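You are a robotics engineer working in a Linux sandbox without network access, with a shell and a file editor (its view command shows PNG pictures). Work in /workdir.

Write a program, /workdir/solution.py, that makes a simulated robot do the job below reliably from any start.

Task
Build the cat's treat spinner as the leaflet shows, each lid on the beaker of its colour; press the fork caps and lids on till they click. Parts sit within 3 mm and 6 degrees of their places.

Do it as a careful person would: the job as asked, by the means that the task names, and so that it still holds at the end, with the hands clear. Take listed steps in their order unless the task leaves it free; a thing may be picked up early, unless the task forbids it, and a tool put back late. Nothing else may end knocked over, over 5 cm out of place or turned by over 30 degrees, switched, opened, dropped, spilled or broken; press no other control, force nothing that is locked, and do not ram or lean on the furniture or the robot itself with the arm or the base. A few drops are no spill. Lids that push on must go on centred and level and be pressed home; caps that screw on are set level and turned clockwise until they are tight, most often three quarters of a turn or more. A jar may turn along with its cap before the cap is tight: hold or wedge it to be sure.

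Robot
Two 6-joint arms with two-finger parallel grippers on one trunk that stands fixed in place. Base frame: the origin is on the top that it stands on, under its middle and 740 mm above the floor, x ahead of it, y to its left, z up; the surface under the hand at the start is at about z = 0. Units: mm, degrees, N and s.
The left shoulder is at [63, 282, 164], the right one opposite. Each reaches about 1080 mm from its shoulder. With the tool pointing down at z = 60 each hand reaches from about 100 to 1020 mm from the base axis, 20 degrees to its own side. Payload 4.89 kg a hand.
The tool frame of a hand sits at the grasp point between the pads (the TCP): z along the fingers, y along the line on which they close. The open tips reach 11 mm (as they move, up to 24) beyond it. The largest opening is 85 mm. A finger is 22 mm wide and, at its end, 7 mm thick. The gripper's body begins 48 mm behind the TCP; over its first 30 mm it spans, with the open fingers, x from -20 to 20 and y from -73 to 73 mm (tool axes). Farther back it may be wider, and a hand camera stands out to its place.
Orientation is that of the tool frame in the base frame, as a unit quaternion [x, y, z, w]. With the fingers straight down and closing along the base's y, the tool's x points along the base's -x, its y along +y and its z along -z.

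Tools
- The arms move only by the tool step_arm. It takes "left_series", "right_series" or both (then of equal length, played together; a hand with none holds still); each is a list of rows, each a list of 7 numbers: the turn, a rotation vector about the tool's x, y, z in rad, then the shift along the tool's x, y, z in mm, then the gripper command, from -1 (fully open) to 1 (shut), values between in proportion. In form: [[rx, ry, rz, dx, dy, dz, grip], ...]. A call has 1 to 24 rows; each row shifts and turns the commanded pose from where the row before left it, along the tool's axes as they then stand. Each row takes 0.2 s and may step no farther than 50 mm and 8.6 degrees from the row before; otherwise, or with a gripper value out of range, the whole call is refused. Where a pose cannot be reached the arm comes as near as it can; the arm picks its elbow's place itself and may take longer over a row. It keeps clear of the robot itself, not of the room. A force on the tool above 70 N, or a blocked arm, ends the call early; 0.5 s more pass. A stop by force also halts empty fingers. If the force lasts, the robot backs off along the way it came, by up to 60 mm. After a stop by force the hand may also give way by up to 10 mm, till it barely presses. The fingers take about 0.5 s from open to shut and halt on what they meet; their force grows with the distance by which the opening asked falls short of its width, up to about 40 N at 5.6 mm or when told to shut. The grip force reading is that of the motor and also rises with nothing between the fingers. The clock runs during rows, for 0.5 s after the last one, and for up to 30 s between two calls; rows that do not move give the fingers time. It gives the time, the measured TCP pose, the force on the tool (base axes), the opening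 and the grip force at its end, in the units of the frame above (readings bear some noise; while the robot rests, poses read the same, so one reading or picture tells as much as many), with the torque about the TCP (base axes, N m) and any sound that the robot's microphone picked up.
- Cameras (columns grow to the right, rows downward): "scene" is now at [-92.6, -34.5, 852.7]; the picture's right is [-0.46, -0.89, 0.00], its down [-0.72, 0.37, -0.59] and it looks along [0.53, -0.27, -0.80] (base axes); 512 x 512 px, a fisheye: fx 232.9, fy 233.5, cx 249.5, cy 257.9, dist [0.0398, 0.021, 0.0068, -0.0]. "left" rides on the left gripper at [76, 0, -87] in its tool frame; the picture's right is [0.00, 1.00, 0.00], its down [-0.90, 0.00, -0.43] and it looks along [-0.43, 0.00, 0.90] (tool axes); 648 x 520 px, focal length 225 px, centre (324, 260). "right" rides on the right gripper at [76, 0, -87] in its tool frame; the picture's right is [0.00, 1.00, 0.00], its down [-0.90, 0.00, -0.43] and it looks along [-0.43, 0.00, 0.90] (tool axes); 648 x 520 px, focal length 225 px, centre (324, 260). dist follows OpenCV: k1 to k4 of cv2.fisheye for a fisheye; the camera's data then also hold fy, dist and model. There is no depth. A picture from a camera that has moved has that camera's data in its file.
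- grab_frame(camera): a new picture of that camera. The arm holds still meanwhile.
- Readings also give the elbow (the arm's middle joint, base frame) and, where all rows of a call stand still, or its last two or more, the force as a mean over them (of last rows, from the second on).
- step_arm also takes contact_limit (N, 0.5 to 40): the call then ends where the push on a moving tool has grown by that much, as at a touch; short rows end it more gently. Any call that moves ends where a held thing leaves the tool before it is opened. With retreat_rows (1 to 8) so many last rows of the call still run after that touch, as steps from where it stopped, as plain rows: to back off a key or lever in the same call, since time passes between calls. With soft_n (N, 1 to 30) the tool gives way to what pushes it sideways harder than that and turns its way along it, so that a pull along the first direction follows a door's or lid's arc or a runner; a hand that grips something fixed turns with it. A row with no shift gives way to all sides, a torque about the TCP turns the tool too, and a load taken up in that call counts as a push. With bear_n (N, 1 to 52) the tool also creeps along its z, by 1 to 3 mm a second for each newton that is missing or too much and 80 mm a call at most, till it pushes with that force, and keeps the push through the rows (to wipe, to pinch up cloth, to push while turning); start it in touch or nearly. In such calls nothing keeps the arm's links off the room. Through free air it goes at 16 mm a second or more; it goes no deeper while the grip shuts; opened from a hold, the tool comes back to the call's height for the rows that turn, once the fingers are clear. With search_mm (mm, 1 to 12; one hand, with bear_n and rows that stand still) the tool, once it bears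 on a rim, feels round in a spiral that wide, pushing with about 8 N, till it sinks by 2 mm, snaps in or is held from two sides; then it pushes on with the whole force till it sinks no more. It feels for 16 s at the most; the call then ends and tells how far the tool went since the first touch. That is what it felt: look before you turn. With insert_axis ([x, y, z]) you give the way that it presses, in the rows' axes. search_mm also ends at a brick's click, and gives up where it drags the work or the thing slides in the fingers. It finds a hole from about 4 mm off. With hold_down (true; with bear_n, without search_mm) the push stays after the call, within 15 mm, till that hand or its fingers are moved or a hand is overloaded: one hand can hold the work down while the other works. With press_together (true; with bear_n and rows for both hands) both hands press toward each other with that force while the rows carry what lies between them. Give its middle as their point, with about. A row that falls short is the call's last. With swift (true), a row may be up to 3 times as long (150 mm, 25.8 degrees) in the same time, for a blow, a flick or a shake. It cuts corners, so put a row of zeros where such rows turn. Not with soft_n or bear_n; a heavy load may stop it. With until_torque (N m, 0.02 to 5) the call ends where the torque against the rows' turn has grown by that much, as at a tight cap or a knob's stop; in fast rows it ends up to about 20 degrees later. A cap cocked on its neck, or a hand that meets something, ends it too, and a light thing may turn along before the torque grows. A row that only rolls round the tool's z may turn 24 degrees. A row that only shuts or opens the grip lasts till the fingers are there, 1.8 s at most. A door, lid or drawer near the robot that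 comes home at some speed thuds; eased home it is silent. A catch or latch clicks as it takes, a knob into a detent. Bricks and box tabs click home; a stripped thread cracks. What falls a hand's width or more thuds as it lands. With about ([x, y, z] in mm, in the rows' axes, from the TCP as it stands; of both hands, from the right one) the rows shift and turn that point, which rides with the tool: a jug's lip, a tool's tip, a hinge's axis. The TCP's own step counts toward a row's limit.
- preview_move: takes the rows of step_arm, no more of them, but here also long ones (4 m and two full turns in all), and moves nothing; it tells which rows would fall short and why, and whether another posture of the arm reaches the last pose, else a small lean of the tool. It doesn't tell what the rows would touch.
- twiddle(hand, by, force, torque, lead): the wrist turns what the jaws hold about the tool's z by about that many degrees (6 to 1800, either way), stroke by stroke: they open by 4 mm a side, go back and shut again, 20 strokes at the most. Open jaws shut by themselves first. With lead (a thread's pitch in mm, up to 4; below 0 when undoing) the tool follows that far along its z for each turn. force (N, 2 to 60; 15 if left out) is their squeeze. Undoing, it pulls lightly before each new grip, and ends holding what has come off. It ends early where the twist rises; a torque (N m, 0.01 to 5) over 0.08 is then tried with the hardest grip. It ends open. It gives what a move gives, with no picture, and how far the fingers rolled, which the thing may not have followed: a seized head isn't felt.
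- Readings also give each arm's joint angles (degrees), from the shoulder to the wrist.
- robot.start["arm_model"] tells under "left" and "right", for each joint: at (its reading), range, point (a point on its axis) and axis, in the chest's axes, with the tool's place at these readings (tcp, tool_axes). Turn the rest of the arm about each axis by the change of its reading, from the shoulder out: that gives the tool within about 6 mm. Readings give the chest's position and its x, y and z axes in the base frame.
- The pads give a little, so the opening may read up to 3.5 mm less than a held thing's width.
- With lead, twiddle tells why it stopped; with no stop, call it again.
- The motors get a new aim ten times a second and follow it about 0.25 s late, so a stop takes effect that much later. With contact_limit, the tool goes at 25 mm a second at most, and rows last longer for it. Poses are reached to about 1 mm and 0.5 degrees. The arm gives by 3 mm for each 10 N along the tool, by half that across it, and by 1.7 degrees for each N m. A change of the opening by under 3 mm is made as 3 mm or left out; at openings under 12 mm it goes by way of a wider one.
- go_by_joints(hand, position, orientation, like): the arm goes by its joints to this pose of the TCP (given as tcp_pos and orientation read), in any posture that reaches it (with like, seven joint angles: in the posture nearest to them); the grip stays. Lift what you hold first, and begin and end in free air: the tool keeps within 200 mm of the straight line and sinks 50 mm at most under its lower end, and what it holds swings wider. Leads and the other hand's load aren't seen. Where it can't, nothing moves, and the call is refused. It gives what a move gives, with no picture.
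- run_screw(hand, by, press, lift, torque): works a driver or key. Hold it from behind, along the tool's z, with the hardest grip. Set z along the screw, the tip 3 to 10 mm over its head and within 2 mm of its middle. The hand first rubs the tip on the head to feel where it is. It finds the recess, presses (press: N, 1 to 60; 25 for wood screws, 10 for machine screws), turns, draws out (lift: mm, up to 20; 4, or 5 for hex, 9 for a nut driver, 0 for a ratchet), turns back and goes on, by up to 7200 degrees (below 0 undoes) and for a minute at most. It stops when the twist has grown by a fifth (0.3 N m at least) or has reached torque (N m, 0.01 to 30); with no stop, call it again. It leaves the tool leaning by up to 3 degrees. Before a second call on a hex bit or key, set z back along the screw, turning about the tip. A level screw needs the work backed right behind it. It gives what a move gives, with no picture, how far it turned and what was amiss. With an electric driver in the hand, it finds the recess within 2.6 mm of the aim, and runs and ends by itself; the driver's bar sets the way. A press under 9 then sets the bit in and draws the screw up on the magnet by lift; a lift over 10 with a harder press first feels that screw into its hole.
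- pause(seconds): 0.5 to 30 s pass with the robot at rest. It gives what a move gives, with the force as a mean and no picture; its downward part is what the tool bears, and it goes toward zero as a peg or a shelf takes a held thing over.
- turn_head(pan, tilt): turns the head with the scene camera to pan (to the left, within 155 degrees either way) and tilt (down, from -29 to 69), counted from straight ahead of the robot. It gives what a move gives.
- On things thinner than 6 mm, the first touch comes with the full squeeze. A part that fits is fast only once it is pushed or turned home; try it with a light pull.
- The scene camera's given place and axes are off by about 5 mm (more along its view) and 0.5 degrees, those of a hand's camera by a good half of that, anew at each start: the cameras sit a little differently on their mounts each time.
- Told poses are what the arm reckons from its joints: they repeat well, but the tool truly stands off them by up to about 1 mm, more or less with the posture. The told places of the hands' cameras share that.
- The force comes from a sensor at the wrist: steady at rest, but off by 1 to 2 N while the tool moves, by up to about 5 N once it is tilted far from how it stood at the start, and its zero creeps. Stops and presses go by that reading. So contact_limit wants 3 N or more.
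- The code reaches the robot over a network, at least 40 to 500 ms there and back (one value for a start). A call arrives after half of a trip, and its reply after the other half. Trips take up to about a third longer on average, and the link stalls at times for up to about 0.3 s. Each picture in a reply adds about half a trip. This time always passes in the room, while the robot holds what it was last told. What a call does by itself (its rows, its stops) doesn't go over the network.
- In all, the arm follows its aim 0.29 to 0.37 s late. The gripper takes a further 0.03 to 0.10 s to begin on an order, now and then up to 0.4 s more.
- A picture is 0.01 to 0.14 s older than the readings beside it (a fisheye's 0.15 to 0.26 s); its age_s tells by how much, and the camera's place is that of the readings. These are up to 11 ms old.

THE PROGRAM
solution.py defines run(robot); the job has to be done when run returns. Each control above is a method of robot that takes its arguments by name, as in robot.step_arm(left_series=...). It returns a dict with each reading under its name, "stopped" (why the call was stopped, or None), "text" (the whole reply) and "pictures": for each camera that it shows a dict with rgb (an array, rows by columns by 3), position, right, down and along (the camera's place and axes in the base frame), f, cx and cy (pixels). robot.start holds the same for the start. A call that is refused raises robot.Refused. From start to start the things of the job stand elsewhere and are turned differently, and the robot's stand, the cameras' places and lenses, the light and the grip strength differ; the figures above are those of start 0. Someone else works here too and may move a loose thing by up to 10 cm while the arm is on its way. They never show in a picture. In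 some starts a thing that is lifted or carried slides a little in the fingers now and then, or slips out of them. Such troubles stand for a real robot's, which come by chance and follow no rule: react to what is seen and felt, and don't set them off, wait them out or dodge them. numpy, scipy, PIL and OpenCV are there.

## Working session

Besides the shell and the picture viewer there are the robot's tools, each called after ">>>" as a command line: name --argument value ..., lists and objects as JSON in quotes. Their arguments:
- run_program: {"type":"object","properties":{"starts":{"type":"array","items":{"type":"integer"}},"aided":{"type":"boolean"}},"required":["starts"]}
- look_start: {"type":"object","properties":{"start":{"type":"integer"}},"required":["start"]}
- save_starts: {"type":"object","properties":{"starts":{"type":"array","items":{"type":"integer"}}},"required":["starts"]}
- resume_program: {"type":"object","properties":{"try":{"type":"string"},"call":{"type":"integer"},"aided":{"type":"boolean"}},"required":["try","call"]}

Start 0 reads:
time: 0.0
left_tcp_pos: [653.3, 300.2, 265.3]
left_orientation: [0.0, 1.0, 0.0, 0.0]
left_force: [0.0, 0.0, 0.0]
left_torque: [0.0, 0.0, 0.0]
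left_grip_width: 85.2
left_grasp_force: 0.0
left_joint angles: [-1.4, 14.2, 0.0, 85.9, 100.1, 90.0, -1.4]
left_elbow: [165.0, 414.8, 576.0]
right_tcp_pos: [655.4, -257.3, 279.4]
right_orientation: [0.001, 1.0, 0.0, 0.0]
right_force: [0.0, 0.0, 0.0]
right_torque: [0.0, 0.0, 0.0]
right_grip_width: 85.2
right_grasp_force: 0.2
right_joint angles: [2.8, 15.6, 0.0, 82.0, 97.5, 90.0, 2.9]
right_elbow: [174.0, -408.0, 572.9]
chest position: [-0.0, 0.0, 163.8]
chest axes: [[1.0, -0.0004, 0.0], [0.0004, 1.0, 0.0], [0.0, 0.0, 1.0]]
head pan, tilt: [-27.1, 53.5]
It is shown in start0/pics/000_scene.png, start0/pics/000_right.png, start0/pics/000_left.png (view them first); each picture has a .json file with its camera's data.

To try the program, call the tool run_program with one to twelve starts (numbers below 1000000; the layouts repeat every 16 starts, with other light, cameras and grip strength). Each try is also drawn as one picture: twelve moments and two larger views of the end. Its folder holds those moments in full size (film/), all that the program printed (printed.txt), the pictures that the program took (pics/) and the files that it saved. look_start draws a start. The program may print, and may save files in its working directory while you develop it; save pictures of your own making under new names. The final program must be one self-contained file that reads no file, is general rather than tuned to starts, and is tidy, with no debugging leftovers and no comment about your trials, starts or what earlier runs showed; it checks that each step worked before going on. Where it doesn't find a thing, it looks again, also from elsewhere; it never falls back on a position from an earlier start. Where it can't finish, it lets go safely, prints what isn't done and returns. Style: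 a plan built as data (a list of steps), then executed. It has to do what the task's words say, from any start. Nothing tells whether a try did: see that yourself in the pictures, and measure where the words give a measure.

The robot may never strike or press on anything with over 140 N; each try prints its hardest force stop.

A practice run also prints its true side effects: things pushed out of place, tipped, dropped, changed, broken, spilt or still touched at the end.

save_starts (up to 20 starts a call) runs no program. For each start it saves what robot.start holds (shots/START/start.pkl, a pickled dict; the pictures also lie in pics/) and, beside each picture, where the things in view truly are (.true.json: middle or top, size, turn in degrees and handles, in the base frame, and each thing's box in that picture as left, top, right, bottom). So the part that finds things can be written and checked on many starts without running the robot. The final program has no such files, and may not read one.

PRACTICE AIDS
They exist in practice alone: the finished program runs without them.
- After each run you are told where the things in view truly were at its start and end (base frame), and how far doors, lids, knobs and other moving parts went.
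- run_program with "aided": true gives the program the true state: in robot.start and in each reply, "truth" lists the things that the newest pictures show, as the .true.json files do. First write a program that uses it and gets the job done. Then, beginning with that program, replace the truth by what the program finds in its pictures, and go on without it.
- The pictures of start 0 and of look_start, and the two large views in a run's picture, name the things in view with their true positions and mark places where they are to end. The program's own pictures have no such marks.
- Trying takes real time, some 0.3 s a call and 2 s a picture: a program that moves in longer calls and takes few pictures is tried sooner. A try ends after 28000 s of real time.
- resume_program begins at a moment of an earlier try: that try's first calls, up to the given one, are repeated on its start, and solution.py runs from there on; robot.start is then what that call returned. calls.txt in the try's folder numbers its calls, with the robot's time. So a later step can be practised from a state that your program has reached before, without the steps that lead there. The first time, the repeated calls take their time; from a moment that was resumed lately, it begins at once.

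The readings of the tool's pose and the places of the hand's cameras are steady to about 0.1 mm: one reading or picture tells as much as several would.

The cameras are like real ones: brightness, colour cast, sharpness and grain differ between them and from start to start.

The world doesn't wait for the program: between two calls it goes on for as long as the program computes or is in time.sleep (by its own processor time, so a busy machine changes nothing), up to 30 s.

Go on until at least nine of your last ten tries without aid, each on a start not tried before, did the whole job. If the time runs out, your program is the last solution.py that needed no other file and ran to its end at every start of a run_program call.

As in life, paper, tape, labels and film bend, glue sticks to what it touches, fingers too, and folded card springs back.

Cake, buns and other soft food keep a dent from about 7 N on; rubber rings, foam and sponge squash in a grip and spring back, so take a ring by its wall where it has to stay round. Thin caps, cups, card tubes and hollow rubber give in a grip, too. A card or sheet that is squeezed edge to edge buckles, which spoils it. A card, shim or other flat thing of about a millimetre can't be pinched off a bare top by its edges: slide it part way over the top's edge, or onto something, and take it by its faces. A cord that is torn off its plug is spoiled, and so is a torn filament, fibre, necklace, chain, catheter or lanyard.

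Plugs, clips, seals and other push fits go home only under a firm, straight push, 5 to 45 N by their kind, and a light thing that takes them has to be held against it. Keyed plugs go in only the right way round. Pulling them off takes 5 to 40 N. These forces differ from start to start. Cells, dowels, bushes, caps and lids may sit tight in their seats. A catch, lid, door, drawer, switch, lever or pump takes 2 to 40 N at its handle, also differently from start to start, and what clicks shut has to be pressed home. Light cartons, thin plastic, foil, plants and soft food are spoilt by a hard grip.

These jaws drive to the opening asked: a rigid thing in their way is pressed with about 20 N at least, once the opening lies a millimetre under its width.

```bash
cd /workdir; ls -laR . | head -50; cat start0/pics/*.json; nproc; free -g; python3 -V
```

```text
.:
total 16
drwxr-xr-x  4 agent agent 4096 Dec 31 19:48 .
drwxr-xr-x 22 root  root  4096 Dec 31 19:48 ..
drwxr-xr-x  2 agent agent 4096 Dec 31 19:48 pics
drwxr-xr-x  3 agent agent 4096 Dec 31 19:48 start0

./pics:
total 8
drwxr-xr-x 2 agent agent 4096 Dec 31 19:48 .
drwxr-xr-x 4 agent agent 4096 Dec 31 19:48 ..

./start0:
total 12
drwxr-xr-x 3 agent agent 4096 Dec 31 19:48 .
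drwxr-xr-x 4 agent agent 4096 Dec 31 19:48 ..
drwxr-xr-x 2 agent agent 4096 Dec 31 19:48 pics

./start0/pics:
total 1244
drwxr-xr-x 2 agent agent   4096 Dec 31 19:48 .
drwxr-xr-x 3 agent agent   4096 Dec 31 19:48 ..
-rw-r--r-- 1 agent agent    193 Jan  1  1970 000_left.json
-rw-r--r-- 1 agent agent 458195 Jan  1  1970 000_left.png
-rw-r--r-- 1 agent agent    195 Jan  1  1970 000_right.json
-rw-r--r-- 1 agent agent 391245 Jan  1  1970 000_right.png
-rw-r--r-- 1 agent agent    265 Jan  1  1970 000_scene.json
-rw-r--r-- 1 agent agent 401081 Jan  1  1970 000_scene.png
{"position": [577.9, 300.4, 351.5], "right": [0.0007, 1.0, 0.0003], "down": [0.9027, -0.0007, 0.4304], "along": [0.4304, -0.0001, -0.9027], "f": 225.4, "cx": 324.0, "cy": 260.0, "age_s": 0.036}{"position": [578.1, -256.7, 366.4], "right": [0.0011, 1.0, -0.0005], "down": [0.9027, -0.0008, 0.4303], "along": [0.4303, -0.0009, -0.9027], "f": 225.4, "cx": 324.0, "cy": 260.0, "age_s": 0.041}{"position": [-92.6, -34.5, 852.7], "right": [-0.456, -0.89, 0.0], "down": [-0.7155, 0.3666, -0.5947], "along": [0.5293, -0.2712, -0.8039], "f": 232.9, "cx": 249.5, "cy": 257.9, "fy": 233.5, "dist": [0.0398, 0.021, 0.0068, -0.0], "model": "fisheye", "age_s": 0.162}2
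               total        used        free      shared  buff/cache   available
Mem:               3           0           3           0           0           3
Swap:              0           0           0
Python 3.13.15
```

View /workdir/start0/pics/000_scene.png

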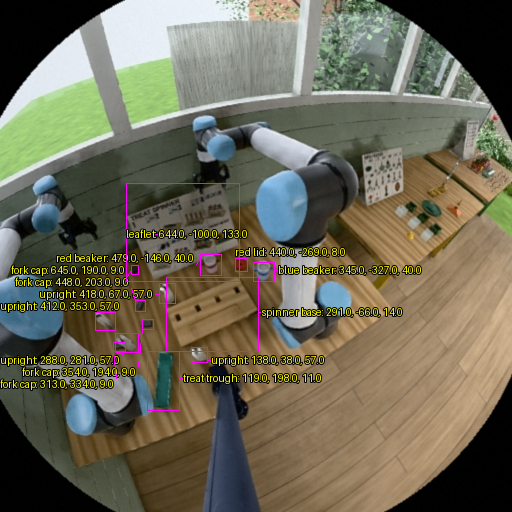

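View /workdir/start0/pics/000_right.png

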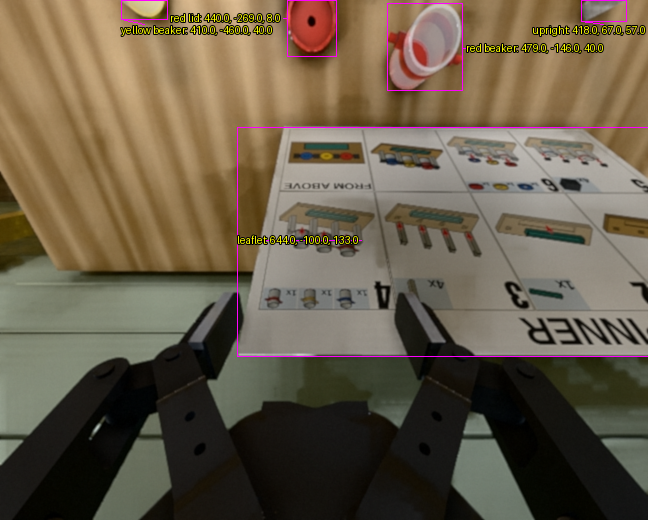

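View /workdir/start0/pics/000_left.png

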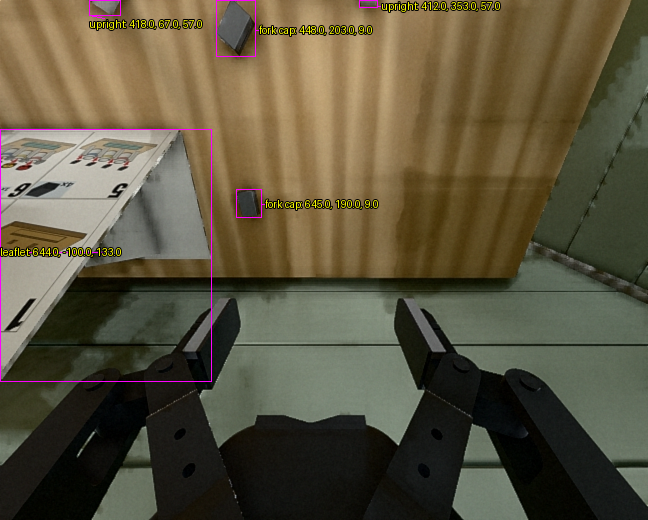

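>>> save_starts --starts '[0,1,2,3,4,5,6,7,8,9,10,11,12,13,14,15]'

```text
shots/0: start.pkl, pics/000_scene.true.json, pics/000_right.true.json, pics/000_left.true.json
shots/1: start.pkl, pics/000_scene.true.json, pics/000_right.true.json, pics/000_left.true.json
shots/2: start.pkl, pics/000_scene.true.json, pics/000_right.true.json, pics/000_left.true.json
shots/3: start.pkl, pics/000_scene.true.json, pics/000_right.true.json, pics/000_left.true.json
shots/4: start.pkl, pics/000_scene.true.json, pics/000_right.true.json, pics/000_left.true.json
shots/5: start.pkl, pics/000_scene.true.json, pics/000_right.true.json, pics/000_left.true.json
shots/6: start.pkl, pics/000_scene.true.json, pics/000_right.true.json, pics/000_left.true.json
shots/7: start.pkl, pics/000_scene.true.json, pics/000_right.true.json, pics/000_left.true.json
shots/8: start.pkl, pics/000_scene.true.json, pics/000_right.true.json, pics/000_left.true.json
shots/9: start.pkl, pics/000_scene.true.json, pics/000_right.true.json, pics/000_left.true.json
shots/10: start.pkl, pics/000_scene.true.json, pics/000_right.true.json, pics/000_left.true.json
shots/11: start.pkl, pics/000_scene.true.json, pics/000_right.true.json, pics/000_left.true.json
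shots/12: start.pkl, pics/000_scene.true.json, pics/000_right.true.json, pics/000_left.true.json
shots/13: start.pkl, pics/000_scene.true.json, pics/000_right.true.json, pics/000_left.true.json
shots/14: start.pkl, pics/000_scene.true.json, pics/000_right.true.json, pics/000_left.true.json
shots/15: start.pkl, pics/000_scene.true.json, pics/000_right.true.json, pics/000_left.true.json
```

>>> look_start --start 1

```text
time: 0.0
left_tcp_pos: [543.5, 136.7, 254.3]
left_orientation: [0.002, 1.0, 0.003, 0.001]
left_force: [0.0, 0.0, 0.0]
left_torque: [0.0, 0.0, 0.0]
left_grip_width: 85.2
left_grasp_force: 0.0
left_joint angles: [16.7, 8.4, 0.0, 94.5, 103.0, 90.3, 16.5]
left_elbow: [117.9, 395.0, 584.1]
right_tcp_pos: [508.7, -405.8, 353.9]
right_orientation: [-0.001, 1.0, 0.0, 0.0]
right_force: [0.0, 0.0, 0.0]
right_torque: [0.0, 0.0, 0.0]
right_grip_width: 85.2
right_grasp_force: 0.0
right_joint angles: [-15.6, -8.6, 0.0, 96.8, 88.2, 90.0, -15.7]
right_elbow: [1.0, -396.1, 584.0]
chest position: [0.1, 0.2, 164.1]
chest axes: [[1.0, 0.0, 0.0], [0.0, 1.0, 0.0], [0.0, 0.0, 1.0]]
head pan, tilt: [-21.1, 66.6]
pictures: runs/002_start1/pics/000_scene.png, runs/002_start1/pics/000_right.png, runs/002_start1/pics/000_left.png
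```

```bash
cd /workdir; ls shots/0 shots/0/pics; cat shots/0/pics/*.true.json; python3 -c "
import pickle
d=pickle.load(open('shots/0/start.pkl','rb'))
for k,v in d.items():
    if k!='pictures': print(k, repr(v))
for k,v in d['pictures'].items(): print(k, {a:(b if a!='rgb' else b.shape) for a,b in v.items()})
"; pip list 2>/dev/null
```

```text
shots/0:
pics
start.pkl

shots/0/pics:
000_left.json
000_left.png
000_left.true.json
000_right.json
000_right.png
000_right.true.json
000_scene.json
000_scene.png
000_scene.true.json
{"time_s": 0.0, "things": [{"name": "spinner base", "centre": [291.0, -66.0, 14.0], "size": [320.0, 170.0, 27.0], "yaw": -89.0, "tilt": 0, "foot_top_z": [0.0, 27.0]}, {"name": "treat trough", "centre": [119.0, 198.0, 11.0], "size": [200.0, 50.0, 22.0], "yaw": -25.0, "tilt": 0, "foot_top_z": [0.0, 22.0]}, {"name": "upright", "centre": [418.0, 67.0, 57.0], "size": [18.0, 30.0, 113.0], "yaw": 41.0, "tilt": 0, "foot_top_z": [0.0, 113.0], "box": [89, 0, 120, 15]}, {"name": "upright", "centre": [138.0, 38.0, 57.0], "size": [18.0, 30.0, 113.0], "yaw": 168.0, "tilt": 0, "foot_top_z": [0.0, 113.0]}, {"name": "upright", "centre": [288.0, 281.0, 57.0], "size": [18.0, 30.0, 113.0], "yaw": -159.0, "tilt": 0, "foot_top_z": [0.0, 113.0]}, {"name": "upright", "centre": [412.0, 353.0, 57.0], "size": [18.0, 30.0, 113.0], "yaw": -90.0, "tilt": 0, "foot_top_z": [0.0, 113.0], "box": [359, 0, 377, 7]}, {"name": "red beaker", "centre": [479.0, -146.0, 40.0], "size": [83.0, 50.0, 80.0], "yaw": -104.0, "tilt": 0, "foot_top_z": [0.0, 80.0]}, {"name": "yellow beaker", "centre": [410.0, -460.0, 40.0], "size": [83.0, 50.0, 80.0], "yaw": -51.0, "tilt": 0, "foot_top_z": [0.0, 80.0]}, {"name": "blue beaker", "centre": [345.0, -327.0, 40.0], "size": [83.0, 50.0, 80.0], "yaw": -115.0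, "tilt": 0, "foot_top_z": [0.0, 80.0]}, {"name": "fork cap", "centre": [448.0, 203.0, 9.0], "size": [24.0, 37.0, 17.0], "yaw": -128.0, "tilt": 0, "foot_top_z": [0.0, 17.0], "box": [216, 0, 255, 56]}, {"name": "fork cap", "centre": [354.0, 194.0, 9.0], "size": [24.0, 37.0, 17.0], "yaw": 160.0, "tilt": 0, "foot_top_z": [0.0, 17.0]}, {"name": "fork cap", "centre": [645.0, 190.0, 9.0], "size": [24.0, 37.0, 17.0], "yaw": -85.0, "tilt": 0, "foot_top_z": [0.0, 17.0], "box": [236, 189, 261, 217]}, {"name": "fork cap", "centre": [313.0, 334.0, 9.0], "size": [24.0, 37.0, 17.0], "yaw": 164.0, "tilt": 0, "foot_top_z": [0.0, 17.0]}, {"name": "red lid", "centre": [440.0, -269.0, 8.0], "size": [57.0, 57.0, 16.0], "yaw": 72.0, "tilt": 0, "foot_top_z": [0.0, 16.0]}, {"name": "leaflet", "centre": [644.0, -100.0, 133.0], "size": [420.0, 193.0, 265.0], "yaw": -90.0, "tilt": 0, "foot_top_z": [0.0, 265.0], "box": [0, 129, 211, 381]}]}{"time_s": 0.0, "things": [{"name": "spinner base", "centre": [291.0, -66.0, 14.0], "size": [320.0, 170.0, 27.0], "yaw": -89.0, "tilt": 0, "foot_top_z": [0.0, 27.0]}, {"name": "treat trough", "centre": [119.0, 198.0, 11.0], "size": [200.0, 50.0, 22.0], "yaw": -25.0, "tilt": 0, "foot_top_z": [0.0, 22.0]}, {"name": "upright", "centre": [418.0, 67.0, 57.0], "size": [18.0, 30.0, 113.0], "yaw": 41.0, "tilt": 0, "foot_top_z": [0.0, 113.0], "box": [581, 0, 626, 21]}, {"name": "upright", "centre": [138.0, 38.0, 57.0], "size": [18.0, 30.0, 113.0], "yaw": 168.0, "tilt": 0, "foot_top_z": [0.0, 113.0]}, {"name": "upright", "centre": [288.0, 281.0, 57.0], "size": [18.0, 30.0, 113.0], "yaw": -159.0, "tilt": 0, "foot_top_z": [0.0, 113.0]}, {"name": "upright", "centre": [412.0, 353.0, 57.0], "size": [18.0, 30.0, 113.0], "yaw": -90.0, "tilt": 0, "foot_top_z": [0.0, 113.0]}, {"name":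 "red beaker", "centre": [479.0, -146.0, 40.0], "size": [83.0, 50.0, 80.0], "yaw": -104.0, "tilt": 0, "foot_top_z": [0.0, 80.0], "box": [387, 3, 462, 90]}, {"name": "yellow beaker", "centre": [410.0, -460.0, 40.0], "size": [83.0, 50.0, 80.0], "yaw": -51.0, "tilt": 0, "foot_top_z": [0.0, 80.0], "box": [121, 0, 167, 19]}, {"name": "blue beaker", "centre": [345.0, -327.0, 40.0], "size": [83.0, 50.0, 80.0], "yaw": -115.0, "tilt": 0, "foot_top_z": [0.0, 80.0]}, {"name": "fork cap", "centre": [448.0, 203.0, 9.0], "size": [24.0, 37.0, 17.0], "yaw": -128.0, "tilt": 0, "foot_top_z": [0.0, 17.0]}, {"name": "fork cap", "centre": [354.0, 194.0, 9.0], "size": [24.0, 37.0, 17.0], "yaw": 160.0, "tilt": 0, "foot_top_z": [0.0, 17.0]}, {"name": "fork cap", "centre": [645.0, 190.0, 9.0], "size": [24.0, 37.0, 17.0], "yaw": -85.0, "tilt": 0, "foot_top_z": [0.0, 17.0]}, {"name": "fork cap", "centre": [313.0, 334.0, 9.0], "size": [24.0, 37.0, 17.0], "yaw": 164.0, "tilt": 0, "foot_top_z": [0.0, 17.0]}, {"name": "red lid", "centre": [440.0, -269.0, 8.0], "size": [57.0, 57.0, 16.0], "yaw": 72.0, "tilt": 0, "foot_top_z": [0.0, 16.0], "box": [287, 0, 336, 56]}, {"name": "leaflet", "centre": [644.0, -100.0, 133.0], "size": [420.0, 193.0, 265.0], "yaw": -90.0, "tilt": 0, "foot_top_z": [0.0, 265.0], "box": [237, 127, 648, 356]}]}{"time_s": 0.0, "things": [{"name": "spinner base", "centre": [291.0, -66.0, 14.0], "size": [320.0, 170.0, 27.0], "yaw": -89.0, "tilt": 0, "foot_top_z": [0.0, 27.0], "box": [166, 277, 258, 351]}, {"name": "treat trough", "centre": [119.0, 198.0, 11.0], "size": [200.0, 50.0, 22.0], "yaw": -25.0, "tilt": 0, "foot_top_z": [0.0, 22.0], "box": [147, 351, 179, 410]}, {"name": "upright", "centre": [418.0, 67.0, 57.0], "size": [18.0, 30.0, 113.0], "yaw": 41.0, "tilt": 0, "foot_top_z":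 [0.0, 113.0], "box": [159, 283, 175, 303]}, {"name": "upright", "centre": [138.0, 38.0, 57.0], "size": [18.0, 30.0, 113.0], "yaw": 168.0, "tilt": 0, "foot_top_z": [0.0, 113.0], "box": [191, 347, 207, 362]}, {"name": "upright", "centre": [288.0, 281.0, 57.0], "size": [18.0, 30.0, 113.0], "yaw": -159.0, "tilt": 0, "foot_top_z": [0.0, 113.0], "box": [115, 333, 138, 352]}, {"name": "upright", "centre": [412.0, 353.0, 57.0], "size": [18.0, 30.0, 113.0], "yaw": -90.0, "tilt": 0, "foot_top_z": [0.0, 113.0], "box": [95, 312, 115, 330]}, {"name": "red beaker", "centre": [479.0, -146.0, 40.0], "size": [83.0, 50.0, 80.0], "yaw": -104.0, "tilt": 0, "foot_top_z": [0.0, 80.0], "box": [200, 254, 221, 275]}, {"name": "yellow beaker", "centre": [410.0, -460.0, 40.0], "size": [83.0, 50.0, 80.0], "yaw": -51.0, "tilt": 0, "foot_top_z": [0.0, 80.0]}, {"name": "blue beaker", "centre": [345.0, -327.0, 40.0], "size": [83.0, 50.0, 80.0], "yaw": -115.0, "tilt": 0, "foot_top_z": [0.0, 80.0], "box": [253, 262, 274, 281]}, {"name": "fork cap", "centre": [448.0, 203.0, 9.0], "size": [24.0, 37.0, 17.0], "yaw": -128.0, "tilt": 0, "foot_top_z": [0.0, 17.0], "box": [135, 300, 145, 311]}, {"name": "fork cap", "centre": [354.0, 194.0, 9.0], "size": [24.0, 37.0, 17.0], "yaw": 160.0, "tilt": 0, "foot_top_z": [0.0, 17.0], "box": [142, 319, 153, 329]}, {"name": "fork cap", "centre": [645.0, 190.0, 9.0], "size": [24.0, 37.0, 17.0], "yaw": -85.0, "tilt": 0, "foot_top_z": [0.0, 17.0], "box": [131, 265, 138, 274]}, {"name": "fork cap", "centre": [313.0, 334.0, 9.0], "size": [24.0, 37.0, 17.0], "yaw": 164.0, "tilt": 0, "foot_top_z": [0.0, 17.0], "box": [113, 342, 125, 351]}, {"name": "red lid", "centre": [440.0, -269.0, 8.0], "size": [57.0, 57.0, 16.0], "yaw": 72.0, "tilt": 0, "foot_top_z": [0.0, 16.0], "box": [235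, 258, 247, 271]}, {"name": "leaflet", "centre": [644.0, -100.0, 133.0], "size": [420.0, 193.0, 265.0], "yaw": -90.0, "tilt": 0, "foot_top_z": [0.0, 265.0], "box": [126, 183, 239, 281]}]}stopped None
text 'time: 0.0\nleft_tcp_pos: [653.3, 300.2, 265.3]\nleft_orientation: [0.0, 1.0, 0.0, 0.0]\nleft_force: [0.0, 0.0, 0.0]\nleft_torque: [0.0, 0.0, 0.0]\nleft_grip_width: 85.2\nleft_grasp_force: 0.0\nleft_joint angles: [-1.4, 14.2, 0.0, 85.9, 100.1, 90.0, -1.4]\nleft_elbow: [165.0, 414.8, 576.0]\nright_tcp_pos: [655.4, -257.3, 279.4]\nright_orientation: [0.001, 1.0, 0.0, 0.0]\nright_force: [0.0, 0.0, 0.0]\nright_torque: [0.0, 0.0, 0.0]\nright_grip_width: 85.2\nright_grasp_force: 0.2\nright_joint angles: [2.8, 15.6, 0.0, 82.0, 97.5, 90.0, 2.9]\nright_elbow: [174.0, -408.0, 572.9]\nchest position: [-0.0, 0.0, 163.8]\nchest axes: [[1.0, -0.0004, 0.0], [0.0004, 1.0, 0.0], [0.0, 0.0, 1.0]]\nhead pan, tilt: [-27.1, 53.5]'
time 0.0
left_tcp_pos [653.3, 300.2, 265.3]
left_orientation [0.0, 1.0, 0.0, 0.0]
left_force [0.0, 0.0, 0.0]
left_torque [0.0, 0.0, 0.0]
left_grip_width 85.2
left_grasp_force 0.0
left_joint angles [-1.4, 14.2, 0.0, 85.9, 100.1, 90.0, -1.4]
left_elbow [165.0, 414.8, 576.0]
right_tcp_pos [655.4, -257.3, 279.4]
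right_orientation [0.001, 1.0, 0.0, 0.0]
right_force [0.0, 0.0, 0.0]
right_torque [0.0, 0.0, 0.0]
right_grip_width 85.2
right_grasp_force 0.2
right_joint angles [2.8, 15.6, 0.0, 82.0, 97.5, 90.0, 2.9]
right_elbow [174.0, -408.0, 572.9]
chest position [-0.0, 0.0, 163.8]
chest axes [[1.0, -0.0004, 0.0], [0.0004, 1.0, 0.0], [0.0, 0.0, 1.0]]
head pan, tilt [-27.1, 53.5]
arm_model {'left': {'at': [-1.4, 14.23, 0.0, 85.86, 100.07, 90.01, -1.43], 'range': [[-170.0, 170.0], [-95.0, 112.0], [0.0, 0.0], [2.0, 164.0], [-66.0, 273.0], [-170.0, 170.0], [-175.0, 175.0]], 'point': [[60.0, 420.0, 0.0], [63.4, 282.0, 0.0], [63.4, 282.0, 0.0], [164.6, 415.6, 412.0], [550.5, 425.0, 343.3], [553.6, 298.1, 343.3], [653.5, 300.5, 243.3]], 'axis': [[0.0, 0.0, -1.0], [-0.0245, 0.9997, 0.0], [0.0, 0.0, 0.0], [-0.0245, 0.9997, 0.0], [0.0245, -0.9997, 0.0], [0.9997, 0.0245, -0.0004], [0.0004, -0.0001, 1.0]], 'slides': [False, False, False, False, False, False, False], 'tcp': [653.4, 300.5, 101.2], 'tool_axes': [[-1.0, 0.0005, 0.0004], [0.0005, 1.0, 0.0001], [-0.0004, 0.0001, -1.0]]}, 'right': {'at': [2.79, 15.6, 0.0, 81.98, 97.53, 90.04, 2.86], 'range': [[-170.0, 170.0], [-95.0, 112.0], [0.0, 0.0], [2.0, 164.0], [-66.0, 273.0], [-170.0, 170.0], [-175.0, 175.0]], 'point': [[60.0, -420.0, 0.0], [53.3, -282.2, 0.0], [53.3, -282.2, 0.0], [173.8, -407.4, 409.4], [561.9, -388.5, 357.7], [555.7, -261.7, 357.7], [655.5, -256.9, 257.6]], 'axis': [[0.0, 0.0, 1.0], [-0.0487, 0.9988, 0.0], [0.0, 0.0, 0.0], [-0.0487, 0.9988, 0.0], [0.0487, -0.9988, 0.0], [-0.9988, -0.0487, 0.0007], [-0.0007, -0.0008, -1.0]], 'slides': [False, False, False, False, False, False, False], 'tcp': [655.4, -257.0, 115.6], 'tool_axes': [[-1.0, 0.0012, 0.0007], [0.0012, 1.0, -0.0008], [-0.0007, -0.0008, -1.0]]}}
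scene {'position': array([-92.6, -34.5, 852.7]), 'right': array([-0.456, -0.89 ,  0.   ]), 'down': array([-0.7155,  0.3666, -0.5947]), 'along': array([ 0.5293, -0.2712, -0.8039]), 'f': 232.9, 'cx': 249.5, 'cy': 257.9, 'fy': 233.5, 'dist': array([ 0.0398,  0.021 ,  0.0068, -0.    ]), 'model': 'fisheye', 'age_s': 0.162, 'rgb': (512, 512, 3)}
right {'position': array([ 578.1, -256.7,  366.4]), 'right': array([ 1.1e-03,  1.0e+00, -5.0e-04]), 'down': array([ 9.027e-01, -8.000e-04,  4.303e-01]), 'along': array([ 4.303e-01, -9.000e-04, -9.027e-01]), 'f': 225.4, 'cx': 324.0, 'cy': 260.0, 'age_s': 0.041, 'rgb': (520, 648, 3)}
left {'position': array([577.9, 300.4, 351.5]), 'right': array([7.e-04, 1.e+00, 3.e-04]), 'down': array([ 9.027e-01, -7.000e-04,  4.304e-01]), 'along': array([ 4.304e-01, -1.000e-04, -9.027e-01]), 'f': 225.4, 'cx': 324.0, 'cy': 260.0, 'age_s': 0.036, 'rgb': (520, 648, 3)}
```

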